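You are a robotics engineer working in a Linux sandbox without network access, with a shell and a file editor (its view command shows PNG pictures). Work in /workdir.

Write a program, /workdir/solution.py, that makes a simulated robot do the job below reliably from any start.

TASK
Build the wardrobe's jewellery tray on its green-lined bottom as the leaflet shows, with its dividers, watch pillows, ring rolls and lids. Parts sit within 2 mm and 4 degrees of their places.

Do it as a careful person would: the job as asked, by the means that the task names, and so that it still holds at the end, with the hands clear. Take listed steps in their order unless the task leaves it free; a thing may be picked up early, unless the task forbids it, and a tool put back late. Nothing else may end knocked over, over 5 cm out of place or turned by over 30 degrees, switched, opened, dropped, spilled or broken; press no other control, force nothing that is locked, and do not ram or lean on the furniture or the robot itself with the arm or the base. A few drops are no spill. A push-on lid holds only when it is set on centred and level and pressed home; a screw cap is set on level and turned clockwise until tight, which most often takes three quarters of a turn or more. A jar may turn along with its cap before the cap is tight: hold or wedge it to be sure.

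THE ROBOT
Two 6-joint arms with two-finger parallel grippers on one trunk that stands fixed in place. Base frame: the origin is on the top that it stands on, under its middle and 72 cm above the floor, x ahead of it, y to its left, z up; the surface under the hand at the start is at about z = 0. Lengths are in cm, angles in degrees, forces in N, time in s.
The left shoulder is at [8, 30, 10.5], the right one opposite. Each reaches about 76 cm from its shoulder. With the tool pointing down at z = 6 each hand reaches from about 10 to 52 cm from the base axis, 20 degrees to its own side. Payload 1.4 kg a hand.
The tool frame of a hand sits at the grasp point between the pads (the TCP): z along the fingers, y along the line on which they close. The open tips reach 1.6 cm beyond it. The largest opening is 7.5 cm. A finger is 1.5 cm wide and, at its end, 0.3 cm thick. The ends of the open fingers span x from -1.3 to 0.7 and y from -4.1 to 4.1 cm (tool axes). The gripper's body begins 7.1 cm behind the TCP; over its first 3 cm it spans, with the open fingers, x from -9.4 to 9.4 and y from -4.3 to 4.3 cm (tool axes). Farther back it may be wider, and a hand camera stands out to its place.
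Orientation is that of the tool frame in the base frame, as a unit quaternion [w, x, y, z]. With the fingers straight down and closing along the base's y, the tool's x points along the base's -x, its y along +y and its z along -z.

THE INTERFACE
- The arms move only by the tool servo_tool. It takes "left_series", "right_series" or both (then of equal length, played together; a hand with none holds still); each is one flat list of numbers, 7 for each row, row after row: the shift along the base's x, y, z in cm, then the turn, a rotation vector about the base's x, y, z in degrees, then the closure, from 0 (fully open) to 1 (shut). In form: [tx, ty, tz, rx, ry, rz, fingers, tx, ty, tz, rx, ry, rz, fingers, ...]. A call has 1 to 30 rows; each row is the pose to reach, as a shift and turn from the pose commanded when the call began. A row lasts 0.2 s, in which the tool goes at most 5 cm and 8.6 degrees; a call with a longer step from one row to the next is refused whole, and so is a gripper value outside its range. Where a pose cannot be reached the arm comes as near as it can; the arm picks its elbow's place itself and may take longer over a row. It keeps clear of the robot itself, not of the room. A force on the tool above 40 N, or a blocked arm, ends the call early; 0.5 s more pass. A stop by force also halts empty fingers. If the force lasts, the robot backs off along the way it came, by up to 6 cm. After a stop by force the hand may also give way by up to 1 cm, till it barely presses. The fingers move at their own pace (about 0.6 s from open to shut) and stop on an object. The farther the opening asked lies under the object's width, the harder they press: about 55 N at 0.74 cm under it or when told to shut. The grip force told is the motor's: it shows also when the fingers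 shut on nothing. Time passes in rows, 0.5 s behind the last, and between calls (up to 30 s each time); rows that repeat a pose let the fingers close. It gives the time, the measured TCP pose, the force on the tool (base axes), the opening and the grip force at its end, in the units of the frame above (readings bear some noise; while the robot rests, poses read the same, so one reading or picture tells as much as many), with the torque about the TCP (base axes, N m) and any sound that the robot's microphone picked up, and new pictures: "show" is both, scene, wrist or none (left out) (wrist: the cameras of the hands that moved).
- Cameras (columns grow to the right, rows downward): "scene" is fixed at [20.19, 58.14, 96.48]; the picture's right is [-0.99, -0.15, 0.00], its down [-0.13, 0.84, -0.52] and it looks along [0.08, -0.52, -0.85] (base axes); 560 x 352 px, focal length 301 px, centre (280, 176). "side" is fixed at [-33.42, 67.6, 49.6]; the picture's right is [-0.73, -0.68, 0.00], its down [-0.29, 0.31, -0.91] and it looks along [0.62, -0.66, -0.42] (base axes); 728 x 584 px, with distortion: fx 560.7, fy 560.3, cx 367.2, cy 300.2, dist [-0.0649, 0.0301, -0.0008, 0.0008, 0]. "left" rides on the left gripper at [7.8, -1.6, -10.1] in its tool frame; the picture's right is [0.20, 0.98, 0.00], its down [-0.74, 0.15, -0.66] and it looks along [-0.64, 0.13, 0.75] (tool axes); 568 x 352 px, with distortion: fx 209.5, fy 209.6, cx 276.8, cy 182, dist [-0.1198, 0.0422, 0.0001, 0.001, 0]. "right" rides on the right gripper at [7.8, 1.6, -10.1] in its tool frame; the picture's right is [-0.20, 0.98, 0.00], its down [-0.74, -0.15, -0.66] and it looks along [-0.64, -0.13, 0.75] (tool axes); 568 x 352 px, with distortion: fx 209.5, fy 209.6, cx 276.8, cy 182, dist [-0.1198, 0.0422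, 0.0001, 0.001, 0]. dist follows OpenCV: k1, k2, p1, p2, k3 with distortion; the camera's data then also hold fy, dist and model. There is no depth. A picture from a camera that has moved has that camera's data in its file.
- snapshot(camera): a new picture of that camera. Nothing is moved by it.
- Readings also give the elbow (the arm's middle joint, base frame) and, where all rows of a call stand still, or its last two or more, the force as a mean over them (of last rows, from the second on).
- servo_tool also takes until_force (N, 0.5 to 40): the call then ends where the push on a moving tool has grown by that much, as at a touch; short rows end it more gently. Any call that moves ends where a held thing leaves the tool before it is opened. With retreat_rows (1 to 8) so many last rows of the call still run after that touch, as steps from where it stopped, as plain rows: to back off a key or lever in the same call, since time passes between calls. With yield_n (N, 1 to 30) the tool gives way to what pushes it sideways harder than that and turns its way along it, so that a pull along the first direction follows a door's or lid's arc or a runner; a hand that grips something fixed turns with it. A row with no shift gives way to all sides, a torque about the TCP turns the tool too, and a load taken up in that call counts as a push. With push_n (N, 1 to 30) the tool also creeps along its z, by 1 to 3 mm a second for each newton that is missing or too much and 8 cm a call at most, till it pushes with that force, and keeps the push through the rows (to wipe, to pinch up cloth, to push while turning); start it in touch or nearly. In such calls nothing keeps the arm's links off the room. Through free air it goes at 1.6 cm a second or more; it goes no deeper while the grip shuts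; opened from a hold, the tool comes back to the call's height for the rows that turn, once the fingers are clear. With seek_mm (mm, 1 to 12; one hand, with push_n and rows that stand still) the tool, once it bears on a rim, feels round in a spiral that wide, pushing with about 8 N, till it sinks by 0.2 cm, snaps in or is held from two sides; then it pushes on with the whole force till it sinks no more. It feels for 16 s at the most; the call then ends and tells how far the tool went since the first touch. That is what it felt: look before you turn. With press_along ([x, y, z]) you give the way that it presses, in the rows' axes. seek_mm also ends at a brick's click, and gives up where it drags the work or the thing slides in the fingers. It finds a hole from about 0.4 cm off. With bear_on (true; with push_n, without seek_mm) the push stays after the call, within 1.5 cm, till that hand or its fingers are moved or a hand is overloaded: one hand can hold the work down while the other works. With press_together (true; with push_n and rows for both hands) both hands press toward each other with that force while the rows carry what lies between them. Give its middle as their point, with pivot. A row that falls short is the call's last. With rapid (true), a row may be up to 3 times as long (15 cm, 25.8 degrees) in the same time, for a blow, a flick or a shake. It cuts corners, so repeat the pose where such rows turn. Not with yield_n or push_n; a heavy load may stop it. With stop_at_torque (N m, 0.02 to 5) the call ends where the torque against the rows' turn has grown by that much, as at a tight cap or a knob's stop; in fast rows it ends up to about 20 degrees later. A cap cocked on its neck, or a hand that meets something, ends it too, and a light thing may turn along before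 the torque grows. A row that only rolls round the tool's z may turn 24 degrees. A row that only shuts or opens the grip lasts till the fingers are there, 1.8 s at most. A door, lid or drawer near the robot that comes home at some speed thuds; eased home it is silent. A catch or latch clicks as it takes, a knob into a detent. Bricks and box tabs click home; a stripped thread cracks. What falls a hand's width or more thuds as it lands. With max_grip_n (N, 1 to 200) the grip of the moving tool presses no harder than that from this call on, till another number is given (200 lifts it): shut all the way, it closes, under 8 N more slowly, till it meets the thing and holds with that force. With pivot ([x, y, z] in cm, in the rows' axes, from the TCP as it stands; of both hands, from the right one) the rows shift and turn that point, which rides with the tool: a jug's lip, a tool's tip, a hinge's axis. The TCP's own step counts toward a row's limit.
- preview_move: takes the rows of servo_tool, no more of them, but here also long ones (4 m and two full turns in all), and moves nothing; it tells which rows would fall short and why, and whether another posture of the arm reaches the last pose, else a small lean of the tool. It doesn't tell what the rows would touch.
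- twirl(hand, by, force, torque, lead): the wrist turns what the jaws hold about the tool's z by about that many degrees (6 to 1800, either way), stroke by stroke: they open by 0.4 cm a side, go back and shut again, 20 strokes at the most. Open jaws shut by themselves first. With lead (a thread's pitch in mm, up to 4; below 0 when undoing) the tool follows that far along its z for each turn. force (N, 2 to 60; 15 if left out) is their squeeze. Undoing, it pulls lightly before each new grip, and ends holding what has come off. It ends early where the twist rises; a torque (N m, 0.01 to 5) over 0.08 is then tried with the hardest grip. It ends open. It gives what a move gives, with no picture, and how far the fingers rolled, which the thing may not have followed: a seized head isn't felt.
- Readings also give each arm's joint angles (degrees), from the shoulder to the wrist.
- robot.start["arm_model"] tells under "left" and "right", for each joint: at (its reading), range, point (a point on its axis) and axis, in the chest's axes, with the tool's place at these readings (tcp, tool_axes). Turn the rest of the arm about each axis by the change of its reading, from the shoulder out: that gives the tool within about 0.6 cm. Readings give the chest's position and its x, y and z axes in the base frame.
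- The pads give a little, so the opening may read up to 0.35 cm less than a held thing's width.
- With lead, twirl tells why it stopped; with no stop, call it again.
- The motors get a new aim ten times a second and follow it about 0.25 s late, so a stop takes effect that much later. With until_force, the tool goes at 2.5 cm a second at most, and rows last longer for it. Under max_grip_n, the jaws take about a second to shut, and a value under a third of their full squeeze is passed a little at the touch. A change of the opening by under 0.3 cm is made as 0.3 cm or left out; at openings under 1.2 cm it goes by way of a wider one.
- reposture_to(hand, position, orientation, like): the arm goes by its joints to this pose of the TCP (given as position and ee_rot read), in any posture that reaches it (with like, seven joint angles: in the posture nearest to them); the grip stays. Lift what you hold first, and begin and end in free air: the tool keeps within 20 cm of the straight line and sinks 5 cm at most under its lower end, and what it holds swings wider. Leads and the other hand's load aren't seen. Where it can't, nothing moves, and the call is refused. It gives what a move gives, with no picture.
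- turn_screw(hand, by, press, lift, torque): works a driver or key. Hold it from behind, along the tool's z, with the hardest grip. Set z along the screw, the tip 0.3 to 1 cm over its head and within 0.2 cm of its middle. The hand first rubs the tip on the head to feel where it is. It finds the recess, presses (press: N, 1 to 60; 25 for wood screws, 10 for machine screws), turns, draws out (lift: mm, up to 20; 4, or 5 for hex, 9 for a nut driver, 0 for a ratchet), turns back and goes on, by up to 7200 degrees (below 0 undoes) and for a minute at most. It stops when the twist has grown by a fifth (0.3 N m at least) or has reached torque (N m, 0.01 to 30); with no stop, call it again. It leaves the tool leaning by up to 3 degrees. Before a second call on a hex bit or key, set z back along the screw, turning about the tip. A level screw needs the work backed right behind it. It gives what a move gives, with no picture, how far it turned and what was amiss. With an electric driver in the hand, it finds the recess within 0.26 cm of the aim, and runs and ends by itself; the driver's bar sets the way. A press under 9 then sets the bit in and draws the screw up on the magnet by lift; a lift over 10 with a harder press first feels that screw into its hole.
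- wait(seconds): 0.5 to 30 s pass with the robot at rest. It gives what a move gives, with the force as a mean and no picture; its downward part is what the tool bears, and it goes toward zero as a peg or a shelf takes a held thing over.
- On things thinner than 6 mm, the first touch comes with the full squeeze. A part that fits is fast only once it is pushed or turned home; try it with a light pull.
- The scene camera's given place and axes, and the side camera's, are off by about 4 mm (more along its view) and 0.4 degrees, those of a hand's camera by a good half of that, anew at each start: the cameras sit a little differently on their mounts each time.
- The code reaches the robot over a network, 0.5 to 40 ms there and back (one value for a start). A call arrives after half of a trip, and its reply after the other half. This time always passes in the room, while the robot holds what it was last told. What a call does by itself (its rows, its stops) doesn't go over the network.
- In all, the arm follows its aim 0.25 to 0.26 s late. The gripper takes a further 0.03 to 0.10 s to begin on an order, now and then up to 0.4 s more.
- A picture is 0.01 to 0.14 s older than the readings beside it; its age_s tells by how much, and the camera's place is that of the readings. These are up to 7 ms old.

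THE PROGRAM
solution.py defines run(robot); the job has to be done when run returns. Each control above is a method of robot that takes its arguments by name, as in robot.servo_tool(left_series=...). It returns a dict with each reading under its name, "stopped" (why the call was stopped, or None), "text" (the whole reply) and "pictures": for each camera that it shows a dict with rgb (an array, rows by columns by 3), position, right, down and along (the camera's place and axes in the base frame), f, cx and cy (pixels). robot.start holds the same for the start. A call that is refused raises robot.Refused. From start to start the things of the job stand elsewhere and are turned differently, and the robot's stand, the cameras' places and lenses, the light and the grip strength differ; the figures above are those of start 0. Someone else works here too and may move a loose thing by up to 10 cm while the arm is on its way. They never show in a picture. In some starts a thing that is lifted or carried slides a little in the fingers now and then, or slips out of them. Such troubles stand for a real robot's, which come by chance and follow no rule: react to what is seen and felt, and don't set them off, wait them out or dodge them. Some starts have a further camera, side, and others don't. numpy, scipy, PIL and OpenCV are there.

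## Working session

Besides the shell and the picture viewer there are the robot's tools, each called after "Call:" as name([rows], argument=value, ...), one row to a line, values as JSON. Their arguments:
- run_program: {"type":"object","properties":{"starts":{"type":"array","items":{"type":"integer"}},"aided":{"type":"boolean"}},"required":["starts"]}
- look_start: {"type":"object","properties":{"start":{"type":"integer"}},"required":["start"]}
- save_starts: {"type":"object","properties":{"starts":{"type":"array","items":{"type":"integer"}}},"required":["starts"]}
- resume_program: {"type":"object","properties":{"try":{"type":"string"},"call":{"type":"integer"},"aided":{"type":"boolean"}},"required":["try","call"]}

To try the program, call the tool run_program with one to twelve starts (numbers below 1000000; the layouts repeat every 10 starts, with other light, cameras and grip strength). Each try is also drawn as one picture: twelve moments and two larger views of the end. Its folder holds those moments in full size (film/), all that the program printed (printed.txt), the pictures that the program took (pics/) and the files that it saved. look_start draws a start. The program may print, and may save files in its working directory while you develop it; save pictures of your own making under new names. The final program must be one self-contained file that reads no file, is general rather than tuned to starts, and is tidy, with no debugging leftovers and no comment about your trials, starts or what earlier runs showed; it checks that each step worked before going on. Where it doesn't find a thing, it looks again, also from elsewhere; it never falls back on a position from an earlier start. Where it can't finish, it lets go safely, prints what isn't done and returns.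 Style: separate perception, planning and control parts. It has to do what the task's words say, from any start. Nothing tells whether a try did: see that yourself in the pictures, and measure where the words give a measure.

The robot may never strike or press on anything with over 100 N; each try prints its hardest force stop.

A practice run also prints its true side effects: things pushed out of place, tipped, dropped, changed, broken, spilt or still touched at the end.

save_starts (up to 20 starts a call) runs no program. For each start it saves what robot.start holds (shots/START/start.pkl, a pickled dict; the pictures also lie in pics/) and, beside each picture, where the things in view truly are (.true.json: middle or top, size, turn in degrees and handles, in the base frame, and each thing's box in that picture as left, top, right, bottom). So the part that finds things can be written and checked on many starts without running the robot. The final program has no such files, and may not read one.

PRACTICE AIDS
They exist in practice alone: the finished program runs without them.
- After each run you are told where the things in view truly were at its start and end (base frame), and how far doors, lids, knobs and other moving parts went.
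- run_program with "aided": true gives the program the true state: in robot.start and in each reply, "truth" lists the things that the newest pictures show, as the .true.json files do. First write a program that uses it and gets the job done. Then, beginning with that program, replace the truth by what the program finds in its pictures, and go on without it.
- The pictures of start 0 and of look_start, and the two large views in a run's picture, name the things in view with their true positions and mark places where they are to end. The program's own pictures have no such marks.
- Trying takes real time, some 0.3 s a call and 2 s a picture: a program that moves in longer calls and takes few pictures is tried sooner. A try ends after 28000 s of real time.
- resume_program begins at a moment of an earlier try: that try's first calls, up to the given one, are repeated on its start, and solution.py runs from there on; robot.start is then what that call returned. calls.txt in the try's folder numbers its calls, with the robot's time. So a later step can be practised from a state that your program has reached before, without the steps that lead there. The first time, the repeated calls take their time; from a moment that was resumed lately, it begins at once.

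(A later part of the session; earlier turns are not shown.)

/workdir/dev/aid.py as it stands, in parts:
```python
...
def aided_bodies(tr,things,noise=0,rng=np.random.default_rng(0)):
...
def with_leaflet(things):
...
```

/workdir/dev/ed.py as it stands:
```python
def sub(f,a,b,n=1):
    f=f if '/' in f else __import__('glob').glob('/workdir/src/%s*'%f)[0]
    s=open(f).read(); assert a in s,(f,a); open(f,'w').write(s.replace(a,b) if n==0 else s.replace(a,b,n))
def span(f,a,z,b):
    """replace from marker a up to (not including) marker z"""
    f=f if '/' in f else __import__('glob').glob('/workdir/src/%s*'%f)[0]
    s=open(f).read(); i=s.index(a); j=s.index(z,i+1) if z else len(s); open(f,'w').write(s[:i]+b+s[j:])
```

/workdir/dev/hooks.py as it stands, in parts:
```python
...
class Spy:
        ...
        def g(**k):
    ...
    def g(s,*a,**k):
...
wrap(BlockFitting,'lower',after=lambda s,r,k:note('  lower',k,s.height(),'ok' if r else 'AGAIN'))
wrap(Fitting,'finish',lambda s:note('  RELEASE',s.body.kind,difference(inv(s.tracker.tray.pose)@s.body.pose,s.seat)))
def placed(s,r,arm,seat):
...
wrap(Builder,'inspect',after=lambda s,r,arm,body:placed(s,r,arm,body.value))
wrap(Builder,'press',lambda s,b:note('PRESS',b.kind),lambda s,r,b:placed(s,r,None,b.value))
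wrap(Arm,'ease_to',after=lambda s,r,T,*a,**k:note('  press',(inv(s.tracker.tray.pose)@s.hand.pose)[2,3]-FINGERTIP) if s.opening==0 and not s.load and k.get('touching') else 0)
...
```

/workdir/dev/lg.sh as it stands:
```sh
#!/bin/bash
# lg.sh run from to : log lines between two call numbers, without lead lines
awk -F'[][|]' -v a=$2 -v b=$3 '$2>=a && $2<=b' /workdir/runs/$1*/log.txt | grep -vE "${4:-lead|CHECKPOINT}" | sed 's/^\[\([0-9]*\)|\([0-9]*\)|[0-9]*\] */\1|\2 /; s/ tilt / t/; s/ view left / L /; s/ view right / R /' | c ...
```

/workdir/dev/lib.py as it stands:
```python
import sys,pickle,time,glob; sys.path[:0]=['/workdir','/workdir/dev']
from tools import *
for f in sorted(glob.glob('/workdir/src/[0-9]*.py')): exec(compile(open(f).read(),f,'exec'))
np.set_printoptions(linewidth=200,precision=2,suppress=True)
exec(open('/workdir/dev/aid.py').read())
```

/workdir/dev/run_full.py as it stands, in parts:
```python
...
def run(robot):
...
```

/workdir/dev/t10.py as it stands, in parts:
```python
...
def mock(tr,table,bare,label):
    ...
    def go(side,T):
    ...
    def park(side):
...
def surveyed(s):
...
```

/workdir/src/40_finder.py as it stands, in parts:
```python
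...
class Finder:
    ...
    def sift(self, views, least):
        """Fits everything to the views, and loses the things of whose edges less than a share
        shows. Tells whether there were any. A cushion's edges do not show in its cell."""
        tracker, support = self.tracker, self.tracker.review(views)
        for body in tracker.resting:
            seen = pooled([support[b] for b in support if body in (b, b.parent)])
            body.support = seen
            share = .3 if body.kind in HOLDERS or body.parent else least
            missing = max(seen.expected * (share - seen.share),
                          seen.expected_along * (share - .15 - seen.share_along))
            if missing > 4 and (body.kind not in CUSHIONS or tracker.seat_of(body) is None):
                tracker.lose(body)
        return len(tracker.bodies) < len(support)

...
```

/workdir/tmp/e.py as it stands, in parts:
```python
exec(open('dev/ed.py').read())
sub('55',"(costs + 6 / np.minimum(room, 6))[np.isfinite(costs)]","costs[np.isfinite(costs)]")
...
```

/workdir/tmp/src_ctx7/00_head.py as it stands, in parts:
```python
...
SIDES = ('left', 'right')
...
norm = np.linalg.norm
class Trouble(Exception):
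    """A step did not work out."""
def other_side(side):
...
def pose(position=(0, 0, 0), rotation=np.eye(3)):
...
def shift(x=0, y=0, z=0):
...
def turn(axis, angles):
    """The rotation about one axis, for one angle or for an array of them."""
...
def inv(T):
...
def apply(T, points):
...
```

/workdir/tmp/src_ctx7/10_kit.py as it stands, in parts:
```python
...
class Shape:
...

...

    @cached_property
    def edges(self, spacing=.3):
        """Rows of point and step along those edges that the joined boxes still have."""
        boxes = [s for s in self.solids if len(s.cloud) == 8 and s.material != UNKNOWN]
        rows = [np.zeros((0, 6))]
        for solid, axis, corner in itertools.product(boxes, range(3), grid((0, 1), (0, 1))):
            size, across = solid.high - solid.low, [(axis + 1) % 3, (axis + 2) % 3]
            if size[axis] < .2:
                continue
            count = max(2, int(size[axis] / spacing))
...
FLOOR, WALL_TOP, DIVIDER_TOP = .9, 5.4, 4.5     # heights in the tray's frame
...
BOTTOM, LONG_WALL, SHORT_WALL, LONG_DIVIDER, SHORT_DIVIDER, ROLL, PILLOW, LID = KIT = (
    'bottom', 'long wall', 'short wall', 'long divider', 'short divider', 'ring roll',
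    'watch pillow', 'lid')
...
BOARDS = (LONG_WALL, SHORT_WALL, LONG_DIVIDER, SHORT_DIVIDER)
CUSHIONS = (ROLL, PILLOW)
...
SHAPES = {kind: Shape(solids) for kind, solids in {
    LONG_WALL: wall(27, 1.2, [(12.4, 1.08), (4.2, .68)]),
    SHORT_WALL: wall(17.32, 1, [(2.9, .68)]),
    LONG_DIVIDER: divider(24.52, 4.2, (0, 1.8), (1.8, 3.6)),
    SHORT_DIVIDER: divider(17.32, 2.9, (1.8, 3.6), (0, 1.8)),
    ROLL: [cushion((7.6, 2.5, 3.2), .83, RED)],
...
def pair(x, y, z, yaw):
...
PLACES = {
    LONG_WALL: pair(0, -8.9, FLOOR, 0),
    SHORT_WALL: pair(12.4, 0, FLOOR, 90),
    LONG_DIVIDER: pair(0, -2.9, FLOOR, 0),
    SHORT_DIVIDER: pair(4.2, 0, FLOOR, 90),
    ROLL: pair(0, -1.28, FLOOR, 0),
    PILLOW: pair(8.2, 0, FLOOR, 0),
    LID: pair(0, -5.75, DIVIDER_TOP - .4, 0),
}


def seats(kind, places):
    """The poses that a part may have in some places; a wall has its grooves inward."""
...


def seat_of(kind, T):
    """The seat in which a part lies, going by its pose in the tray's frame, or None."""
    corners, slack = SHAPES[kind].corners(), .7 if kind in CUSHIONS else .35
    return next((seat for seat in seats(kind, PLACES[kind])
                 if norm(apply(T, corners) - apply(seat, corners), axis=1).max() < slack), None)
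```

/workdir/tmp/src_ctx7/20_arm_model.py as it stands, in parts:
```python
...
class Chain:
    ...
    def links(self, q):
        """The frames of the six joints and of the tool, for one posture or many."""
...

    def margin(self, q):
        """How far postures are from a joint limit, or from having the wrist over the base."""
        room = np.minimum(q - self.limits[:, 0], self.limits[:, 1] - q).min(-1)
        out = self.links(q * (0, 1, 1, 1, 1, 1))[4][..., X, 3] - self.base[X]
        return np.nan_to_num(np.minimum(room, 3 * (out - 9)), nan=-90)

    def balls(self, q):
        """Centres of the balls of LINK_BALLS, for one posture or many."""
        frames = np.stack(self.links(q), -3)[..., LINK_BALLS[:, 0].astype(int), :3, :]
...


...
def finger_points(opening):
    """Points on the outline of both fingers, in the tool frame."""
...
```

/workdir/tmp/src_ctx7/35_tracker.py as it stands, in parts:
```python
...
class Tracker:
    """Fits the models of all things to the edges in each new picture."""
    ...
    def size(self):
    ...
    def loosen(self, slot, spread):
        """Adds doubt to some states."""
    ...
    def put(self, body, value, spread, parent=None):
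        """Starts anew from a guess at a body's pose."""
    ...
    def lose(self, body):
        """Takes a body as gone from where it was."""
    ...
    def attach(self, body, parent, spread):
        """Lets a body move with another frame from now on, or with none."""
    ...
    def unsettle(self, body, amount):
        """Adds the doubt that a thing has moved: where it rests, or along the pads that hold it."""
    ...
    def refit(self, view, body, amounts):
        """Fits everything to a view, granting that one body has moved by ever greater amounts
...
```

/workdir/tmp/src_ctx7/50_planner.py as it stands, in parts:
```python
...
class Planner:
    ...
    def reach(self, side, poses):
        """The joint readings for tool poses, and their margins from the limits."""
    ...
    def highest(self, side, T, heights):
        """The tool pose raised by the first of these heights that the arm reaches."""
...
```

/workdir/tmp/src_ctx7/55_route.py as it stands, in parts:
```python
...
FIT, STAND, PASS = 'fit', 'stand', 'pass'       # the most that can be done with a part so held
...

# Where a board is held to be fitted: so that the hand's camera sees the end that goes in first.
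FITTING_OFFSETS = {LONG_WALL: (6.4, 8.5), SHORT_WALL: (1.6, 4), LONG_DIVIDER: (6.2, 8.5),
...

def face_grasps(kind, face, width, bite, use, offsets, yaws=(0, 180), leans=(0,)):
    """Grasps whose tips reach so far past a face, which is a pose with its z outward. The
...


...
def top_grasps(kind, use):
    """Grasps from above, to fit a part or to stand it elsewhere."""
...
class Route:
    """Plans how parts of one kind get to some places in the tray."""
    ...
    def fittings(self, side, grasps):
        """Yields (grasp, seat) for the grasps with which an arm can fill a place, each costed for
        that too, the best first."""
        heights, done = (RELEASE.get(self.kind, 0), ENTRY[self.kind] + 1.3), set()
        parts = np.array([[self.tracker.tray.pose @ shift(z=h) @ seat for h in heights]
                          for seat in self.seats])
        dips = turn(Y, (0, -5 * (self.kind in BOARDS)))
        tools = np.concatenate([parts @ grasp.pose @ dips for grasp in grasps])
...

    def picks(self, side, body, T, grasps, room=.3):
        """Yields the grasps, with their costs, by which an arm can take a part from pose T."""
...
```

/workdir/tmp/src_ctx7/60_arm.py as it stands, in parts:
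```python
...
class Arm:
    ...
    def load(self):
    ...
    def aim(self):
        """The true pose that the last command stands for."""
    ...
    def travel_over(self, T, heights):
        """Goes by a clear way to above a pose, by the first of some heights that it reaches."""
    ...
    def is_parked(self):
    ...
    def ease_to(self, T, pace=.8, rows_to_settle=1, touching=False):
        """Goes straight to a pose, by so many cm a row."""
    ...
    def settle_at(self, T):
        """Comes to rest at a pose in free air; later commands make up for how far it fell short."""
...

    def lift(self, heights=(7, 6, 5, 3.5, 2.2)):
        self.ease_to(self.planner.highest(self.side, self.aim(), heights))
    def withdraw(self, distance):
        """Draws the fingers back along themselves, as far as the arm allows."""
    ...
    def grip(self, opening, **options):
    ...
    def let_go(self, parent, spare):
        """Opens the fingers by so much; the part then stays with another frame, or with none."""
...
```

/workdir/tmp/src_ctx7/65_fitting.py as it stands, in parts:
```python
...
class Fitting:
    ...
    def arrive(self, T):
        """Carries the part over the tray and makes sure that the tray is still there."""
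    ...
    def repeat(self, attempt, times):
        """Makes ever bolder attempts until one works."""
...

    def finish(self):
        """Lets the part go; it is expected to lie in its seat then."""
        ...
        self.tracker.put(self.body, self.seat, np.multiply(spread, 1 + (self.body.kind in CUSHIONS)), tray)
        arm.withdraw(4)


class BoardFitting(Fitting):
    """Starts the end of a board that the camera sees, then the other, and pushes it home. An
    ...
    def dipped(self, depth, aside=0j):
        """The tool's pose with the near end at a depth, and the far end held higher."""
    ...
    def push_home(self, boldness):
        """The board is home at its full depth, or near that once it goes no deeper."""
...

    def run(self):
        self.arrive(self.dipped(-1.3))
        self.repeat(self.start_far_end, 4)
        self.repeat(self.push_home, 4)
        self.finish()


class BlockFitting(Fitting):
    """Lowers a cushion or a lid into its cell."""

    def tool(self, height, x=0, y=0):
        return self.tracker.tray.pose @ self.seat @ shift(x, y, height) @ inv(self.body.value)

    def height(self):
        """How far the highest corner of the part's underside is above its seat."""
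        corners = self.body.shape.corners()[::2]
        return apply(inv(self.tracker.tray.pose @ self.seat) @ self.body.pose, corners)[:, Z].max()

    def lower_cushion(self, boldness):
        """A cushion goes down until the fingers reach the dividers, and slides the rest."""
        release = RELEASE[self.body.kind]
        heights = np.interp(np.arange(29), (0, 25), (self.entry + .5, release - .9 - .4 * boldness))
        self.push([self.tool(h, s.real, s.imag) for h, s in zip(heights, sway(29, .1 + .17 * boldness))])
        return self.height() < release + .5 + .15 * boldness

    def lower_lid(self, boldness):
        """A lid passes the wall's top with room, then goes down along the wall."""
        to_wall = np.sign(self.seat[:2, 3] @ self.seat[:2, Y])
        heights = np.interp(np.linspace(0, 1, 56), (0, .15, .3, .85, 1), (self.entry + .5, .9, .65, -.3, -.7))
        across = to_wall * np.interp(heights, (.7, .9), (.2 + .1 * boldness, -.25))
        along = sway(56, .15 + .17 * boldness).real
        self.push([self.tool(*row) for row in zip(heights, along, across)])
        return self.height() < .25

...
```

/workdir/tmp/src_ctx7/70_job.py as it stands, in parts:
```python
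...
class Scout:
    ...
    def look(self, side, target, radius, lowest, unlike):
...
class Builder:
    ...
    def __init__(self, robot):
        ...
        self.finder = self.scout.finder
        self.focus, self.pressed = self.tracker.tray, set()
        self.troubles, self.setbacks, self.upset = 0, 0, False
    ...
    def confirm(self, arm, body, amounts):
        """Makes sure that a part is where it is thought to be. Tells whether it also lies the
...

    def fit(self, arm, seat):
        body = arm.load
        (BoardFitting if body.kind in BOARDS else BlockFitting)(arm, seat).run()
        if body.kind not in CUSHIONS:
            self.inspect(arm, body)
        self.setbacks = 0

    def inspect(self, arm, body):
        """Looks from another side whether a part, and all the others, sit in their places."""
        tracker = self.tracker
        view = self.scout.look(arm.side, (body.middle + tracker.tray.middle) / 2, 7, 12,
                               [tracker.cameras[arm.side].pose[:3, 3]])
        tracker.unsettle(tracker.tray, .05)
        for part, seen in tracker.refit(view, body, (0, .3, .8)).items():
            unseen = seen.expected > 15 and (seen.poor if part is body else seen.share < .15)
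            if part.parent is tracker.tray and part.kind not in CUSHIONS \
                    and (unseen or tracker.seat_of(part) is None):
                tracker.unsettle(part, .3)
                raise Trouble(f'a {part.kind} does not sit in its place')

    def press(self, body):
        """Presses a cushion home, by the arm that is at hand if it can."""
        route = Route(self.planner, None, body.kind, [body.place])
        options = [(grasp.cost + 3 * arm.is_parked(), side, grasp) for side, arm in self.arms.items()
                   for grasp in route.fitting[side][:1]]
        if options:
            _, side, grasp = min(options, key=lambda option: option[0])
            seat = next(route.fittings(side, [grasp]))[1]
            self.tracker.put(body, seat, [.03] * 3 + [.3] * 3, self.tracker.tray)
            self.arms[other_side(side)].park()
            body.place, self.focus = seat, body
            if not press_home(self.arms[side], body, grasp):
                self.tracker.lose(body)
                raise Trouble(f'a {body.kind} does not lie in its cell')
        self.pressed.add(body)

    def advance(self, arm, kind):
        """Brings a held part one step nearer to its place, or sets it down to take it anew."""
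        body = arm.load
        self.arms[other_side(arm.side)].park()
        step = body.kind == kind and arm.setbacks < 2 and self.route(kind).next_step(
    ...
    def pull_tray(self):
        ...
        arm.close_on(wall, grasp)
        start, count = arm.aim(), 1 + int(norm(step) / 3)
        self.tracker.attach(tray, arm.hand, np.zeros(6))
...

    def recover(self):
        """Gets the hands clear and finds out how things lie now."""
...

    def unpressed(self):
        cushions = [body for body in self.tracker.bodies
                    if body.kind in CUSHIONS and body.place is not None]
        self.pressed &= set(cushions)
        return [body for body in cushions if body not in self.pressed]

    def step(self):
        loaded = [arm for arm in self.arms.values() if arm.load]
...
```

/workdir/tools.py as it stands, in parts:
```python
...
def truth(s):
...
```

```bash
cd /workdir && grep -h "push_home" runs/01[68]*/log.txt | awk '{print $3,$6}' | sort | uniq -c; python - <<'E'
exec(open('dev/ed.py').read())
# ENTRY moves to the kit
span('55','# Where a board is held to be fitted','def face_grasps','''# Where a board is held to be fitted, and how unwelcome that is. The hand's camera should see the
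# end that goes in first.
MAKESHIFT = 9       # a cost that is only accepted when there is no other way
FITTING_OFFSETS = {LONG_WALL: ((6.4, 0), (8.5, .8), (4.5, 2 * MAKESHIFT), (2.5, 2 * MAKESHIFT + 1)),
                   SHORT_WALL: ((1.6, 0), (4, .8)), LONG_DIVIDER: ((6.2, 0), (8.5, .8)),
                   SHORT_DIVIDER: ((1.3, 0), (0, .8), (5.6, 1.6))}
RELEASE = {ROLL: 2.2, PILLOW: 1.9}      # how far above its place a cushion is let go


''')
sub('55',"offsets = [(x, .8 * i) for i, x in enumerate(FITTING_OFFSETS[kind])] if use == FIT else \\","offsets = FITTING_OFFSETS[kind] if use == FIT else \\")
span('55','''    @cached_property
    def fitting''','    def picks','''    @cached_property
    def fitting(self):
        """For each arm the grasps that are worth using to fit a part."""
        found = {side: [grasp for grasp, _ in self.fittings(side, top_grasps(self.kind, FIT))]
                 for side in SIDES}
        best = min((grasp.cost for side in SIDES for grasp in found[side]), default=0)
        return {side: [g for g in found[side] if g.cost < best + MAKESHIFT] for side in SIDES}

''')
span('10','def seat_of(kind, T)',None,'''def seat_of(kind, T):
    """The seat in which a part lies, going by its pose in the tray's frame, or None. A board
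    may still stand high in it."""
    corners, slack = SHAPES[kind].corners(), .7 if kind in CUSHIONS else .35
    for seat in seats(kind, PLACES[kind]):
        errors = apply(T, corners) - apply(seat, corners)
        errors[:, Z] -= errors[:, Z].clip(0, .6 * ENTRY[kind] * (kind in BOARDS))
        if norm(errors, axis=1).max() < slack:
            return seat
    return None


def rise(kind, T, seat):
    """How far the highest corner of a part's underside is above a seat."""
    return apply(inv(seat) @ T, SHAPES[kind].corners()[::2])[:, Z].max()
''')
sub('10','''def seats(kind, places):''','''# How far above its place a part first meets the tray.
ENTRY = {LONG_WALL: .9, SHORT_WALL: 4.5, LONG_DIVIDER: 4.5, SHORT_DIVIDER: 4.5,
         ROLL: 3.6, PILLOW: 4.5, LID: 1.3}


def seats(kind, places):''')
sub('10',"""    LID: pair(0, -5.75, DIVIDER_TOP - .4, 0),
}


# How""","""    LID: pair(0, -5.75, DIVIDER_TOP - .4, 0),
}

# How""")
# fitting
span('65','    def finish(self)','class BoardFitting','''    def height(self):
        return rise(self.body.kind, self.body.pose, self.tracker.tray.pose @ self.seat)

    def finish(self, home=True):
        """Lets the part go. It is expected to lie in its seat then, or else to stand high in it."""
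        arm, tray = self.arm, self.tracker.tray
        arm.ease_to(arm.hand.pose, rows_to_settle=3, touching=True)
        height = 0 if home else self.height()
        spread = np.array([.06, .06, .04 + height / 2] + [6 / self.body.shape.size[X]] * 3)
        arm.let_go(tray, 1)
        self.tracker.put(self.body, shift(z=height) @ self.seat,
                         spread * (1 + (self.body.kind in CUSHIONS)), tray)
        arm.withdraw(4)


''')
span('65','''    def run(self):
        self.arrive(self.dipped''','class BlockFitting','''    def run(self):
        """Tells whether the board went home. One that sticks is let go, since drawing it back
        would lift the boards that it is wedged in."""
        self.arrive(self.dipped(-1.3))
        self.repeat(self.start_far_end, 4)
        home = False
        try:
            home = any(self.push_home(boldness) for boldness in range(3))
        finally:
            self.finish(home)
        return home


''')
span('65','''    def height(self):
        """How far the highest corner of the part's''','    def lower_cushion','')
span('65','''    def run(self):
        self.arrive(self.tool(self.entry + 1.3))''',None,'''    def run(self):
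        """Tells whether the part went home."""
        self.arrive(self.tool(self.entry + 1.3))
        self.repeat(self.lower, 4)
        self.finish()
        return self.body.kind == LID


def press_home(arm, body, seat, grasp):
    """Presses on a part in its seat with the shut fingers, which are set as for a grasp. Tells
    whether they find its top where it belongs."""
    tracker, tool, soft = arm.tracker, seat @ grasp.pose, body.kind in CUSHIONS
    tool[Z, 3] += seat[Z, 3] + body.shape.size[Z] - apply(tool, finger_points(0))[:, Z].min()
    above = shift(z=2.8 if soft else 1.5 + rise(body.kind, body.value, seat)) @ tool

    def height():
        tracker.refit(arm.view(), tracker.tray, (.03, .3))
        return (inv(tracker.tray.pose) @ arm.hand.pose - tool)[Z, 3]

    arm.opening = 0
    arm.travel_over(tracker.tray.pose @ above, (2, 1))
    for _ in range(2 - soft):
        height()
        arm.settle_at(tracker.tray.pose @ above)
    height()
    tracker.put(body, seat, [.03] * 3 + [.3] * 3, tracker.tray)
    for beyond in (1.2, 2.2, 3.2):
        arm.ease_to(tracker.tray.pose @ shift(z=-beyond) @ tool, .3, 4, touching=True)
        if (found := height()) < (.35 if soft else .2):
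            break
    arm.ease_to(tracker.tray.pose @ shift(z=3) @ tool)
    return -.7 < found < (.7 if soft else .35)
''')
# job
span('70','    def fit(self, arm, seat)','    def advance','''    def fit(self, arm, seat):
        body = arm.load
        self.home.discard(body)
        if (BoardFitting if body.kind in BOARDS else BlockFitting)(arm, seat).run():
            self.home.add(body)
            self.inspect(arm, body)
        self.setbacks = 0

    def inspect(self, arm, body):
        """Looks from another side whether a part, and all the others, sit in their places."""
        tracker = self.tracker
        view = self.scout.look(arm.side, (body.middle + tracker.tray.middle) / 2, 7, 12,
                               [tracker.cameras[arm.side].pose[:3, 3]])
        tracker.unsettle(tracker.tray, .05)
        for part, seen in tracker.refit(view, body, (0, .3, .8)).items():
            if part.parent is tracker.tray and part.kind not in CUSHIONS:
                seat = tracker.seat_of(part)
                if seat is None or seen.expected * (.5 - seen.share) > 4 \\
                        or part is body and seen.expected > 15 and seen.poor:
                    tracker.unsettle(part, .3)
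                    raise Trouble(f'a {part.kind} does not sit in its place')
                if rise(part.kind, part.value, seat) > .3:
                    self.home.discard(part)

    def press(self, body):
        """Presses a part home, by the arm that is at hand if it can."""
        route = Route(self.planner, None, body.kind, [body.place])
        options = [(grasp.cost + 3 * arm.is_parked(), side, grasp) for side, arm in self.arms.items()
                   for grasp in route.fitting[side][:1]]
        self.home.add(body)
        if options:
            _, side, grasp = min(options, key=lambda option: option[0])
            self.arms[other_side(side)].park()
            self.focus = body
            if not press_home(self.arms[side], body, next(route.fittings(side, [grasp]))[1], grasp):
                self.tracker.lose(body)
                raise Trouble(f'a {body.kind} does not lie in its place')
            if body.kind not in CUSHIONS:
                self.inspect(self.arms[side], body)

''')
sub('70',"self.focus, self.pressed = self.tracker.tray, set()","self.focus, self.home = self.tracker.tray, set()")
span('70','    def unpressed','    def step','''    def unpressed(self):
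        """The parts that lie in their seats but are not known to be home."""
        seated = [body for body in self.tracker.bodies if body.place is not None]
        self.home &= set(seated)
        return [body for body in seated if body not in self.home]

''')
span('70','        start, count = arm.aim()','        arm.withdraw(4)\n        self.confirm(arm, wall','''        start, origin, way, drawn = arm.aim(), tray.middle, step / norm(step), 0
        self.tracker.attach(tray, arm.hand, np.zeros(6))
        try:
            while drawn < norm(step) + 5 and (rest := norm(step) - (tray.middle - origin) @ way) > .4:
                drawn += np.clip(rest, 1, 3)
                arm.ease_to(pose(drawn * way) @ start, .3, 3, touching=True)
                self.tracker.loosen(tray.slot, [.2, .2, .2, 1, 1, 1])
                self.confirm(arm, wall, (.03, .3))
        finally:
            arm.ease_to(arm.hand.pose, rows_to_settle=3, touching=True)
            arm.let_go(None, 1.5)
''')
sub('40',"share = .3 if body.kind in HOLDERS or body.parent else least","share = .3 if body.kind in HOLDERS else least")
E
sed -i "s/wrap(Builder,'press',lambda s,b:note('PRESS',b.kind),lambda s,r,b:placed(s,r,None,b.value))/wrap(Builder,'press',lambda s,b:note('PRESS',b.kind),lambda s,r,b:placed(s,r,None,b.value) if b.kind in CUSHIONS else 0)/; s/wrap(Fitting,'finish',lambda s:note/wrap(Fitting,'finish',lambda s,*a:note/" dev/hooks.py; cat dev/run_full.py; python dev/t10.py 4 7 9 2>&1 | cut -c1-200 | tail -70
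```

```text
      8 0 AGAIN
     74 0 ok
      3 1 AGAIN
      5 1 ok
      1 2 AGAIN
      2 2 ok
      1 3 AGAIN
VERBOSE=True; MOST_TROUBLES=6; MOST_STEPS=70
def run(robot):
    DEV.robot=robot=Spy(robot)
    try:
        if RESUME: b=restore(RESUME)
        else: b=Builder(robot); b.scout.survey()
        b.build(); b.clear_away()
        undone=[k for k,_ in b.jobs()]; print('undone',undone,'troubles',b.troubles); note('UNDONE',*undone)
    except Exception: note('CRASH',traceback.format_exc()[-1200:]); print('CRASH')
    note('END %.0fs'%(time.time()-DEV.t0))
4 7s OK lwa:L0 lwa:L0 swa:L0 PULLL[-7.  0.] swa:L30 ldi:L0 ldi:L0 sdi:L0 sdi:L10 rro:L30 rro:R0>(14,-11,13) rro:L0 wpi:L0 wpi:R20>(14,12,4) wpi:L10 lli:L0 lli:L30
7 8s OK lwa:L0 lwa:L0>(13,55,108) lwa:L0 swa:L0 PULLL[-2.5 -1.5] swa:R0>(12,-4,28) swa:L20 ldi:L0 ldi:L0 sdi:L0 sdi:L10 rro:L0 rro:R0>(15,-2,-79) rro:L0 wpi:L10 wpi:L30>(14,-4,-150) wpi:L10 lli:L0 lli
Traceback (most recent call last):
  File "/workdir/dev/t10.py", line 51, in <module>
    mock(tr,*surveyed(s),s)
    ~~~~^^^^^^^^^^^^^^^^^^^
  File "/workdir/dev/t10.py", line 20, in mock
    go(side,pl.highest(side,tr.tray.pose@shift(z=ENTRY[kind]+1.3)@st.pose@g.pose,(2,1))); body.parent=tr.tray; body.value=body.place=st.pose; held=None
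    ~~^^^^^^^^^^^^^^^^^^^^^^^^^^^^^^^^^^^^^^^^^^^^^^^^^^^^^^^^^^^^^^^^^^^^^^^^^^^^^^^^^^
  File "/workdir/dev/t10.py", line 6, in go
    q,m=pl.reach(side,T); h=tr.hands[side]; assert m>-.8,m; path=pl.path(side,q); h.joints=q
                                                   ^^^^^
AssertionError: -90.0
```

```bash
cd /workdir && cat dev/t10.py
```

```text
exec(open('/workdir/dev/lib.py').read())
def mock(tr,table,bare,label):
    pl=Planner(tr); t0=time.time(); out=[]
    for side in SIDES: tr.hands[side].joints=pl.rest(side)
    def go(side,T):
        q,m=pl.reach(side,T); h=tr.hands[side]; assert m>-.8,m; path=pl.path(side,q); h.joints=q
    def park(side):
        q=pl.rest(side); pl.path(side,q); tr.hands[side].joints=q
    def jobs(): return [(k,p) for k,ps in PLACES.items() for p in ps if not any(b.place is not None and norm((b.place-p)[:3,3])<.1 for b in tr.all(k))]
    def tag(side,g): return '%s%d'%(side[0].upper(),np.degrees(np.arccos(min(1,abs(g.pose[2,2 if g.use!=PASS else 1])))).round())
    held=None
    for it in range(70):
        if not jobs(): break
        kind=jobs()[0][0]; R=Route(pl,bare,kind,[p for k,p in jobs() if k==kind])
        try:
            if held:
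                side,body,g=held; h=tr.hands[side]; park(other_side(side)); st=R.next_step(side,body,g)
                if not st: out.append('NOSTEP'); break
                if st.action==FIT:
                    go(side,pl.highest(side,tr.tray.pose@shift(z=ENTRY[kind]+1.3)@st.pose@g.pose,(2,1))); body.parent=tr.tray; body.value=body.place=st.pose; held=None
                    h.joints=pl.reach(side,pl.first_reached(side,[body.pose@shift(z=RELEASE.get(kind,0))@g.pose@shift(z=-4*k) for k in (1,.8,.6,.4,0)]))[0]; h.opening=g.width+1
                elif st.action==STAND:
                    go(side,pl.highest(side,st.pose@g.pose,(5,3.5,2.2))); body.parent=None; body.value=st.pose; held=None; out[-1]+='>(%d,%d,%d)'%(*st.pose[:2,3],heading(st.pose))
                    h.joints=pl.reach(side,body.pose@g.pose@shift(z=-g.depth))[0]; h.opening=g.opening
                else:
                    go(side,st.pose@g.pose); h.opening=g.opening; o=other_side(side); h2=tr.hands[o]; h2.opening=st.grasp.opening; go(o,st.pose@st.grasp.pose@shift(z=-5))
                    h2.joints=pl.reach(o,st.pose@st.grasp.pose)[0]; body.parent=h2; body.value=inv(st.grasp.pose); h.joints=pl.reach(side,st.pose@g.pose@shift(z=-5))[0]; held=o,body,st.grasp; out[-1]+='>H'+tag(o,st.grasp)
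            elif not R.is_open():
                p=plan_pull(pl,table,jobs()) or plan_pull(pl,table,jobs()[:1])
                if not p: out.append('NOPULL '+kind); break
                tr.tray.value=pose(p[3])@tr.tray.value; out.append('PULL%s%s'%(p[0][0].upper(),p[3][:2]))
            else:
                p=R.pick([b for b in tr.all(kind) if b.place is None])
                if not p: out.append('NO '+kind); break
                side,body,g=p; h=tr.hands[side]; park(other_side(side)); h.opening=g.opening; T=body.pose@g.pose
                go(side,pl.highest(side,T@shift(z=-g.depth),(5,3.5,2,1))); h.joints=pl.reach(side,pl.highest(side,T,(7,6,5,3.5,2.2)))[0]
                out.append('%s:%s'%(short(kind),tag(side,g))); g=squared(g); body.parent=h; body.value=inv(g.pose); h.opening=g.width; held=side,body,g
        except Trouble as e: out.append(str(e)); break
    print(label,'%.0fs'%(time.time()-t0),'OK' if not jobs() else 'FAIL',*out,flush=True)
def surveyed(s):
    import os
    f='/workdir/tmp/table%d.pkl'%s
    if not os.path.exists(f):
        tr,pl,shots,things=survey_data(40+s); views=[]
        for c,p,r in shots: tr.follow(r); views.append(tr.view(c,p))
        pickle.dump(find_table(views),open(f,'wb'))
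    return pickle.load(open(f,'rb'))
if __name__=='__main__':
  for s in map(int,sys.argv[1:]):
    st=load(s); tr=Tracker(st); aided_bodies(tr,with_leaflet(truth(s)+truth(s+10)))
    mock(tr,*surveyed(s),s)
```

```bash
cd /workdir && python - <<'E'
exec(open('dev/ed.py').read())
span('20','    def margin(self, q)','    def balls','''    def margin(self, q):
        """How far postures are from a joint limit, from a straight elbow, or from having the
        wrist over the base."""
        room = np.minimum(q - self.limits[:, 0], self.limits[:, 1] - q).min(-1)
        out = self.links(q * (0, 1, 1, 1, 1, 1))[4][..., X, 3] - self.base[X]
        return np.nan_to_num(np.min([room, (q[..., 2] - 28) / 2, 3 * (out - 9)], 0), nan=-90)

''')
E
(python dev/t10.py 0 1 2 3 4 > tmp/o1.txt 2>&1 &); python dev/t10.py 9 5 6 7 8 2>&1 | cut -c1-260; sleep 5; cut -c1-260 tmp/o1.txt
```

```text
Traceback (most recent call last):
  File "/workdir/dev/t10.py", line 51, in <module>
    mock(tr,*surveyed(s),s)
    ~~~~^^^^^^^^^^^^^^^^^^^
  File "/workdir/dev/t10.py", line 20, in mock
    go(side,pl.highest(side,tr.tray.pose@shift(z=ENTRY[kind]+1.3)@st.pose@g.pose,(2,1))); body.parent=tr.tray; body.value=body.place=st.pose; held=None
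    ~~^^^^^^^^^^^^^^^^^^^^^^^^^^^^^^^^^^^^^^^^^^^^^^^^^^^^^^^^^^^^^^^^^^^^^^^^^^^^^^^^^^
  File "/workdir/dev/t10.py", line 6, in go
    q,m=pl.reach(side,T); h=tr.hands[side]; assert m>-.8,m; path=pl.path(side,q); h.joints=q
                                                   ^^^^^
AssertionError: -90.0
0 7s OK lwa:L0 lwa:L0 swa:R0 swa:R0>(16,-50,-76) swa:R10 ldi:L0 ldi:L0 sdi:R0 sdi:R0 rro:R0 rro:R0 wpi:L10 wpi:L20 lli:R0 lli:R0
```

```bash
cd /workdir && cat > /tmp/d.py <<'E'
__name__='x'
src=open('/workdir/dev/t10.py').read().replace("                    go(side,pl.highest(side,tr.tray.pose@shift(z=ENTRY","                    print(out[-1],g.pose[:3,3],g.cost,[ (lambda r:(r[0].round(),r[1].round(1)))(pl.reach(side,tr.tray.pose@shift(z=h)@st.pose@g.pose@turn(Y,d))) for h,d in ((0,0),(2.2,-5),(2.2,0))]);go(side,pl.highest(side,tr.tray.pose@shift(z=ENTRY")
exec(src)
s=9;st=load(s); tr=Tracker(st); aided_bodies(tr,with_leaflet(truth(s)+truth(s+10))); mock(tr,*surveyed(s),s)
E
python /tmp/d.py 2>&1 | cut -c1-300 | head -5;  cut -c1-260 tmp/o1.txt
```

```text
lwa:L0 [-6.4  0.   4. ] 0.6847939788156434 [(array([ 40.,   8., 113.,  59.,  90.,  50.]), np.float64(28.9)), (array([ 42.,   3., 112.,  61.,  94.,  52.]), np.float64(26.5)), (array([ 40.,   6., 110.,  64.,  90.,  50.]), np.float64(23.9))]
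lwa:L0 [2.5 0.  4. ] 19.67787307777583 [(array([  2.,  -6., 127.,  59.,  90.,  12.]), np.float64(29.1)), (array([  3., -12., 126.,  61.,  91.,  13.]), np.float64(27.1)), (array([  2.,  -7., 123.,  64.,  90.,  12.]), np.float64(23.8))]
swa:L0 [1.6 0.  4. ] 1.3165777035758122 [(array([ 17.,  24.,  93.,  64.,  90., -63.]), np.float64(24.2)), (array([ 14.,  21.,  91.,  66.,  85., -65.]), np.float64(21.7)), (array([ 17.,  23.,  89.,  68.,  90., -63.]), np.float64(19.5))]
swa:R10 [1.6 0.  4. ] 3.460493087725059 [(array([-77.,  51.,  46.,  73.,  94.,  22.]), np.float64(9.1)), (array([-77.,  45.,  53.,  68.,  96.,  23.]), np.float64(12.4)), (array([-77.,  53.,  38.,  80.,  94.,  22.]), np.float64(5.1))]
Traceback (most recent call last):
0 7s OK lwa:L0 lwa:L0 swa:R0 swa:R0>(16,-50,-76) swa:R10 ldi:L0 ldi:L0 sdi:R0 sdi:R0 rro:R0 rro:R0 wpi:L10 wpi:L20 lli:R0 lli:R0
1 9s OK lwa:R0 lwa:R10 swa:R0 swa:R10 ldi:L0 ldi:L20 sdi:R0 sdi:R0 rro:R0 rro:R0 wpi:L16>(22,38,3) wpi:L0 wpi:L25>(12,-10,93) wpi:R10 lli:R0 lli:R0
```

```bash
cd /workdir && sleep 20; python - <<'E'
exec(open('dev/ed.py').read())
sub('55',"heights, done = (RELEASE.get(self.kind, 0), ENTRY[self.kind] + 1.3), set()","heights, done = (RELEASE.get(self.kind, 0), ENTRY[self.kind], ENTRY[self.kind] + 1.3), set()")
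sub('55',"dips = turn(Y, (0, -5 * (self.kind in BOARDS)))","dips = turn(Y, (0, 0, -5 * (self.kind in BOARDS)))")
s=open('dev/t10.py').read().replace("@st.pose@g.pose,(2,1)))","@st.pose@g.pose@turn(Y,-5*(kind in BOARDS)),(2,1)))"); open('dev/t10.py','w').write(s)
E
(python dev/t10.py 0 1 2 3 4 > tmp/o1.txt 2>&1 &); python dev/t10.py 9 5 6 7 8 2>&1 | cut -c1-260; sleep 15; cut -c1-260 tmp/o1.txt
```

```text
9 12s OK lwa:L0>(41,41,103) lwa:L0 lwa:L0>(41,41,103) lwa:L0 swa:L0 swa:R0>(32,-33,109) swa:R20 ldi:L0 ldi:L0 sdi:L10 sdi:L20 rro:R0>(11,1,-102) rro:L0 rro:R0>(12,5,120) rro:L0 wpi:L0 wpi:L10 lli:L0 lli:R20>(10,4,42) lli:L0
5 8s OK lwa:L0 lwa:L0 swa:L10 swa:L10 ldi:L0 ldi:L0 sdi:L10 sdi:L20 rro:R10>(16,0,-92) rro:L0 rro:R30>(17,0,152) rro:L0 wpi:L0 wpi:L30 lli:L0 lli:R0>(17,0,-14) lli:L0
6 11s OK lwa:L0 lwa:L0>HR0>(45,-16,103) lwa:L30 swa:L0 swa:L0 ldi:L0 ldi:L0 sdi:L0 sdi:L0 rro:R0>(14,7,-6) rro:L0 rro:R8>(14,12,4) rro:L0 wpi:L10 wpi:L10 lli:L0 lli:L0
7 11s OK lwa:L0 lwa:L0>(13,55,108) lwa:L0 swa:L0 PULLL[-2.5 -1.5] swa:R0>(12,-4,28) swa:L20 ldi:L0 ldi:L0 sdi:L0 sdi:L10 rro:L0 rro:R0>(15,-2,-79) rro:L0 wpi:L10 wpi:L30>(14,-4,-150) wpi:L10 lli:L0 lli:L40>(13,52,98) lli:L0
8 10s OK lwa:L0 lwa:L8>(4,10,163) lwa:L0 swa:L0 swa:L0 ldi:L0 ldi:L0 sdi:L0 sdi:L0 rro:R0>(12,0,102) rro:L0 rro:R0>(12,0,102) rro:L0 wpi:L10 wpi:L34>(43,43,-82) wpi:L0 lli:L0 lli:R30
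0 7s OK lwa:L0 lwa:L0 swa:R0 swa:R0>(16,-50,-76) swa:R10 ldi:L0 ldi:L0 sdi:R0 sdi:R0 rro:R0 rro:R0 wpi:L10 wpi:L20 lli:R0 lli:R0
1 9s OK lwa:R0 lwa:R10 swa:R0 swa:R10 ldi:L0 ldi:L20 sdi:R0 sdi:R0 rro:R0 rro:R0 wpi:L16>(22,38,3) wpi:L0 wpi:L25>(12,-10,93) wpi:R10 lli:R0 lli:R0
2 8s OK lwa:L0 lwa:L0>(14,56,-70) lwa:L0 swa:R0 swa:L0 ldi:L0 ldi:L0 sdi:R10 sdi:L10 rro:L0 rro:R30 wpi:L0 wpi:L16>(16,59,-167) wpi:L0 lli:L0 lli:L30
3 7s OK lwa:R0 lwa:L30 swa:R0 swa:R0 ldi:R0 ldi:R0 sdi:R0 sdi:R0 rro:R0 rro:R10 wpi:R0 wpi:R40 lli:R0 lli:R0
4 7s OK lwa:L0 lwa:L0 swa:L0 PULLL[-7.  0.] swa:L30 ldi:L0 ldi:L0 sdi:L0 sdi:L10 rro:L30 rro:R0>(14,-11,13) rro:L0 wpi:L0 wpi:R20>(14,12,4) wpi:L10 lli:L0 lli:L30
```

```bash
cd /workdir && sed -i "s/        if RESUME: b=restore(RESUME)/        if RESUME: b=restore(RESUME); b.home=getattr(b,'home',{x for x in b.tracker.bodies if x.place is not None})/" dev/run_full.py && sed 's/MOST_STEPS=70/MOST_STEPS=5/' dev/run_full.py > dev/run_few.py && python build.py run_few /workdir/runs/018_start64/cp/0103.pkl && grep -nE "^(10[1-4]) " runs/018_start64/calls.txt; ls runs/018_start64/cp | tr '\n' ' '
```

```text
101:101 267.1 s servo_tool
102:102 270.5 s servo_tool
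103:103 270.5 s snapshot
104:104 274.7 s servo_tool
0021.pkl 0031.pkl 0049.pkl 0058.pkl 0076.pkl 0085.pkl 0103.pkl 0119.pkl 0128.pkl 0136.pkl 0150.pkl 0169.pkl 0182.pkl 0200.pkl 0209.pkl 0227.pkl 0236.pkl 0254.pkl 0264.pkl 0285.pkl 0294.pkl 0313.pkl 0324.pkl 0347.pkl 0358.pkl 0373.pkl 0382.pkl 0398.pkl 0408.pkl 0420.pkl 0427.pkl 0440.pkl 0476.pkl 0482.pkl 0495.pkl 0503.pkl 0514.pkl 0550.pkl 0562.pkl search0021_13.pkl search0182_5.pkl search0373_5.pkl search0440_5.pkl search0495_5.pkl search0562_5.pkl 
```

Call:
resume_program(try="018_start64", call=103, aided=true)

```text
start 64: the program ran to its end; ended at 451 s after 80 calls; force stops 0; side effects: none; picture: runs/019_start64/film.png
truly, at the start (base frame, cm): lined tray bottom middle [48.2, 24.6, 1.2], turned -169.0 degrees; long tray wall middle [14.0, 55.0, 3.2], turned -85.0 degrees; short tray wall middle [30.7, 2.2, 3.2], turned 176.0 degrees; long divider middle [23.0, 55.7, 2.7], turned -85.0 degrees; short divider middle [30.0, -6.7, 2.7], turned -4.0 degrees; watch pillow middle [37.9, 64.1, 1.9], turned 127.0 degrees; ring roll middle [28.4, -19.5, 1.6], turned 148.0 degrees; cell lid middle [14.1, 1.4, 1.3], turned 105.0 degrees; long tray wall middle [18.5, 55.3, 3.2], turned 95.0 degrees; short tray wall middle [30.3, -2.2, 3.2], turned -4.0 degrees; long divider middle [27.5, 56.1, 2.7], turned -85.0 degrees; short divider middle [29.7, -11.2, 2.7], turned -4.0 degrees; watch pillow middle [15.2, 19.8, 1.9], turned 97.0 degrees; ring roll middle [31.5, -27.4, 1.6], turned 20.0 degrees; cell lid middle [42.8, -10.1, 1.3], turned -93.0 degrees; leaflet middle [59.9, -10.0, 11.8], turned -90.0 degrees
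truly, at the end (base frame, cm): lined tray bottom middle [39.7, 24.1, 1.2], turned -170.0 degrees; long tray wall middle [38.2, 32.9, 3.5], turned -170.0 degrees; short tray wall middle [51.9, 26.1, 3.5], turned 100.0 degrees; long divider middle [39.1, 26.9, 3.0], turned -171.0 degrees; short divider middle [30.0, -6.6, 2.7], turned -4.0 degrees; watch pillow middle [37.9, 64.1, 1.9], turned 127.0 degrees; ring roll middle [28.4, -19.5, 1.6], turned 148.0 degrees; cell lid middle [14.1, 1.4, 1.3], turned 105.0 degrees; long tray wall middle [41.1, 15.3, 3.5], turned 10.0 degrees; short tray wall middle [27.4, 22.0, 3.5], turned -80.0 degrees; long divider middle [27.4, 56.1, 2.7], turned -85.0 degrees; short divider middle [29.7, -11.1, 2.7], turned -4.0 degrees; watch pillow middle [15.2, 19.8, 1.9], turned 97.0 degrees; ring roll middle [31.5, -27.4, 1.6], turned 20.0 degrees; cell lid middle [42.8, -10.1, 1.3], turned -93.0 degrees; long board holder middle [20.7, 55.5, 1.1], turned -85.0 degrees
undone ['long divider', 'long divider', 'short divider', 'short divider', 'ring roll', 'ring roll', 'watch pillow', 'watch pillow', 'lid', 'lid'] troubles 0
```

```bash
cd /workdir && dev/lg.sh 019_start64 103 160 "CHECKPOINT" 150 | grep -E "PULL|TAKE|push|start_|RELEASE|PLACED|lead.* T|^1[12].* L " | head -50
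```

```text
103|46 PULL 48.67 24.05 1.20
111|49 lead 14 T dq -0.23 0.32 -0.41 -3.05 0.92 -1.01 q 19 8 112 57 88 -58 F 0 1 0 w 0.95
112|50 L swa  43/0.73,3/0.84 moved 0.02 0.1 T(-0.1 0.3 -0.5 t2) | lwa0.6 lwa0.1
113|50 lead 14 T dq -0.36 0.58 -0.64 -2.60 0.92 -0.99 q 21 3 118 57 88 -56 F 3 1 0 w 0.95
114|51 L swa  45/0.74,3/0.34 moved 0.03 0.1 T(-0.3 0.3 -0.2 t1) | lwa0.4
115|51 lead 14 T dq -0.47 0.45 -0.51 -2.50 0.66 -1.18 q 24 -3 124 58 88 -54 F 4 1 0 w 0.95
116|52 L swa  42/0.82,2/0.76 moved 0.04 0.2 T(-0.3 0.4 -0.2 t1) |
117|52 lead 7 T dq -0.04 0.45 -0.51 -2.34 0.68 -0.92 q 25 -6 126 58 88 -52 F 4 -1 0 w 0.95
118|53 L swa  47/0.73,3/0.23 moved 0.02 0.1 T(-0.3 0.2 -0.1 t1) | lwa0.0
119|53 lead 5 T dq -0.17 0.18 -0.02 -0.29 -0.16 0.03 q 25 -5 126 58 88 -52 F 0 -2 1 w 0.95
122|54 L swa  104/0.92,6/0.90 moved 0.06 0.1 T(-0.5 0.5 0.1 t0) |
122|54 PULLED 40.12 23.63 1.29 9.19
122|54 TAKE short wall left 30.98 1.81 3.19 fit t29 at 1.60 0.00 4.00
124|55 L swa  86/0.80,10/0.98 moved 0.06 0.2 T(-0.3 0.5 0.0 t0) |
126|56 L swa  104/0.79,8/0.96 moved 0.02 0.1 T(-0.3 0.5 -0.0 t0) |
128|57 L swa  95/0.74,8/0.96 moved 0.02 0.0 T(-0.3 0.5 -0.0 t0) |
140|62 lead 29 T dq 0.02 0.31 -0.44 0.38 -0.07 -0.00 q -6 41 58 78 53 -83 F 1 1 0 w 0.91
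141|63 start_near_end 0 1.41 0.03 ok
143|63 lead 56 T dq -0.15 0.12 -0.53 0.46 -0.29 -0.31 q -4 41 59 76 58 -81 F 5 0 1 w 0.91
144|64 start_far_end 0 1.81 1.74 ok
145|64 lead 29 T dq -0.08 -0.33 -0.92 1.09 -0.29 -0.15 q -4 41 67 69 58 -81 F 2 1 3 w 0.91
146|65 push_home 0 4.57 4.47 ok
146|65 RELEASE short wall 0.05 -0.03 -0.02 -0.32 -0.43 0.04
147|65 lead 4 T dq 0.09 -0.28 0.56 -0.43 -0.04 0.15 q -4 40 67 68 58 -81 F 3 1 0 w 0.91
151|66 PLACED lwa 0.05 ok; lwa 0.02 ok; swa 0.00 ok; swa 0.06 ok;
151|66 TAKE long divider left 23.43 55.33 2.73 fit t0 at -6.20 0.00 3.10
```

```bash
cd /workdir && python - <<'E'
exec(open('dev/ed.py').read())
span('70','        start, origin, way, drawn','    def recover','''        start, origin, way, drawn = arm.aim(), tray.middle, step / norm(step), 0
        try:
            while drawn < norm(step) + 5 and (rest := norm(step) - (tray.middle - origin) @ way) > .4:
                before, drawn = arm.hand.pose, drawn + np.clip(rest, 1, 3)
                arm.ease_to(pose(drawn * way) @ start, .3, 3, touching=True)
                tray.value = shift(*(arm.hand.pose - before)[:2, 3]) @ tray.value
                self.tracker.unsettle(wall, .05)
                self.confirm(arm, tray, (.3, 1))
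        finally:
            arm.relax()
            arm.grip(arm.hand.opening + 1.5)
        arm.withdraw(4)
        self.confirm(arm, tray, (.1, .5))

''')
sub('65',"        arm.ease_to(arm.hand.pose, rows_to_settle=3, touching=True)\n","        arm.relax()\n")
sub('60','    def lift(self','''    def relax(self):
        """Stops pressing on whatever the hand touches."""
        self.ease_to(self.hand.pose, rows_to_settle=3, touching=True)

    def lift(self''')
E
cat > dev/run_jam.py <<'E'
exec(compile(RUN_FULL,'x','exec'))
E
(cat dev/run_full.py; echo "MOST_STEPS=32"; echo "BoardFitting.push_home=lambda s,k:False") > dev/run_jam.py; python build.py run_jam
```

```text
(no output)
```

Call:
run_program(starts=[74,79], aided=true)

```text
start 74: the program ran to its end; ended at 925 s after 418 calls; force stops 0; side effects: none; picture: runs/020_start74/film.png
truly, at the start (base frame, cm): lined tray bottom middle [48.2, 24.6, 1.2], turned -169.0 degrees; long tray wall middle [14.0, 55.0, 3.2], turned -85.0 degrees; short tray wall middle [30.7, 2.2, 3.2], turned 176.0 degrees; long divider middle [23.0, 55.7, 2.7], turned -85.0 degrees; short divider middle [30.0, -6.7, 2.7], turned -4.0 degrees; watch pillow middle [37.9, 64.1, 1.9], turned 127.0 degrees; ring roll middle [28.4, -19.5, 1.6], turned 148.0 degrees; cell lid middle [14.1, 1.4, 1.3], turned 105.0 degrees; long tray wall middle [18.5, 55.3, 3.2], turned 95.0 degrees; short tray wall middle [30.3, -2.2, 3.2], turned -4.0 degrees; long divider middle [27.5, 56.1, 2.7], turned -85.0 degrees; short divider middle [29.7, -11.2, 2.7], turned -4.0 degrees; watch pillow middle [15.2, 19.8, 1.9], turned 97.0 degrees; ring roll middle [31.5, -27.4, 1.6], turned 20.0 degrees; cell lid middle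 [42.8, -10.1, 1.3], turned -93.0 degrees; leaflet middle [59.9, -10.0, 11.8], turned -90.0 degrees
truly, at the end (base frame, cm): lined tray bottom middle [41.6, 21.5, 1.2], turned -170.0 degrees; long tray wall middle [40.0, 30.3, 3.5], turned -170.0 degrees; short tray wall middle [53.8, 23.7, 3.5], turned 100.0 degrees; long divider middle [41.0, 24.4, 3.0], turned -170.0 degrees; short divider middle [37.4, 20.8, 3.0], turned -80.0 degrees; watch pillow middle [37.9, 64.1, 1.9], turned 127.0 degrees; ring roll middle [41.5, 22.1, 2.8], turned -170.0 degrees; cell lid middle [14.1, 1.4, 1.3], turned 105.0 degrees; long tray wall middle [43.2, 12.7, 3.5], turned 10.0 degrees; short tray wall middle [29.3, 19.3, 3.5], turned -80.0 degrees; long divider middle [42.1, 18.7, 3.0], turned -170.0 degrees; short divider middle [45.7, 22.3, 3.0], turned -80.0 degrees; watch pillow middle [15.2, 19.8, 1.9], turned 97.0 degrees; ring roll middle [26.2, -23.2, 1.6], turned -15.0 degrees; cell lid middle [42.8, -10.1, 1.3], turned -93.0 degrees; long board holder middle [20.7, 55.5, 1.1], turned -85.0 degrees
truly, parts that move: brown sample box right lid wing turns from 90 (shut) to 0 (open) degrees: 0 at the start, 0 to 0 on the way, 0 at the end
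undone ['ring roll', 'watch pillow', 'watch pillow', 'lid', 'lid'] troubles 0

start 79: the program ran to its end; ended at 1270 s after 526 calls; force stops 0; side effects: none; picture: runs/020_start79/film.png
truly, at the start (base frame, cm): lined tray bottom middle [29.0, 20.0, 1.2], turned 10.0 degrees; long tray wall middle [18.8, 54.4, 3.2], turned -86.0 degrees; short tray wall middle [23.7, -7.1, 3.2], turned 158.0 degrees; long divider middle [27.8, 55.1, 2.7], turned -86.0 degrees; short divider middle [20.2, -15.4, 2.7], turned -22.0 degrees; watch pillow middle [44.2, 57.1, 1.9], turned 3.0 degrees; ring roll middle [23.7, -33.7, 1.6], turned -156.0 degrees; cell lid middle [38.7, -2.1, 1.3], turned -90.0 degrees; long tray wall middle [1.6, 49.1, 2.3], turned 73.0 degrees; short tray wall middle [21.9, -11.2, 3.2], turned -22.0 degrees; long divider middle [32.3, 55.4, 2.7], turned -86.0 degrees; short divider middle [18.5, -19.6, 2.7], turned -22.0 degrees; watch pillow middle [49.4, 38.7, 1.9], turned 69.0 degrees; ring roll middle [36.7, -23.7, 1.6], turned 46.0 degrees; cell lid middle [38.6, -12.0, 1.3], turned -92.0 degrees; leaflet middle [56.3, -17.4, 11.8], turned -93.0 degrees
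truly, at the end (base frame, cm): lined tray bottom middle [28.9, 19.9, 1.2], turned 10.0 degrees; long tray wall middle [27.3, 28.7, 3.5], turned -170.0 degrees; short tray wall middle [41.1, 22.1, 3.5], turned 100.0 degrees; long divider middle [29.4, 17.1, 3.0], turned -170.0 degrees; short divider middle [24.8, 19.2, 3.0], turned -80.0 degrees; watch pillow middle [44.2, 57.1, 1.9], turned 3.0 degrees; ring roll middle [23.7, -33.7, 1.6], turned -156.0 degrees; cell lid middle [38.7, -2.1, 1.3], turned -90.0 degrees; long tray wall middle [30.5, 11.2, 3.5], turned 10.0 degrees; short tray wall middle [16.7, 17.7, 3.5], turned -80.0 degrees; long divider middle [28.4, 22.8, 3.0], turned -170.0 degrees; short divider middle [33.1, 20.7, 3.0], turned -80.0 degrees; watch pillow middle [49.4, 38.7, 1.9], turned 69.0 degrees; ring roll middle [36.7, -23.7, 1.6], turned 46.0 degrees; cell lid middle [38.6, -12.0, 1.3], turned -92.0 degrees; long board holder middle [25.4, 54.9, 1.1], turned -86.0 degrees
Trouble: the long divider does not go in.
Trouble: the long divider does not go in.
undone ['ring roll', 'ring roll', 'watch pillow', 'watch pillow', 'lid', 'lid'] troubles 2
```

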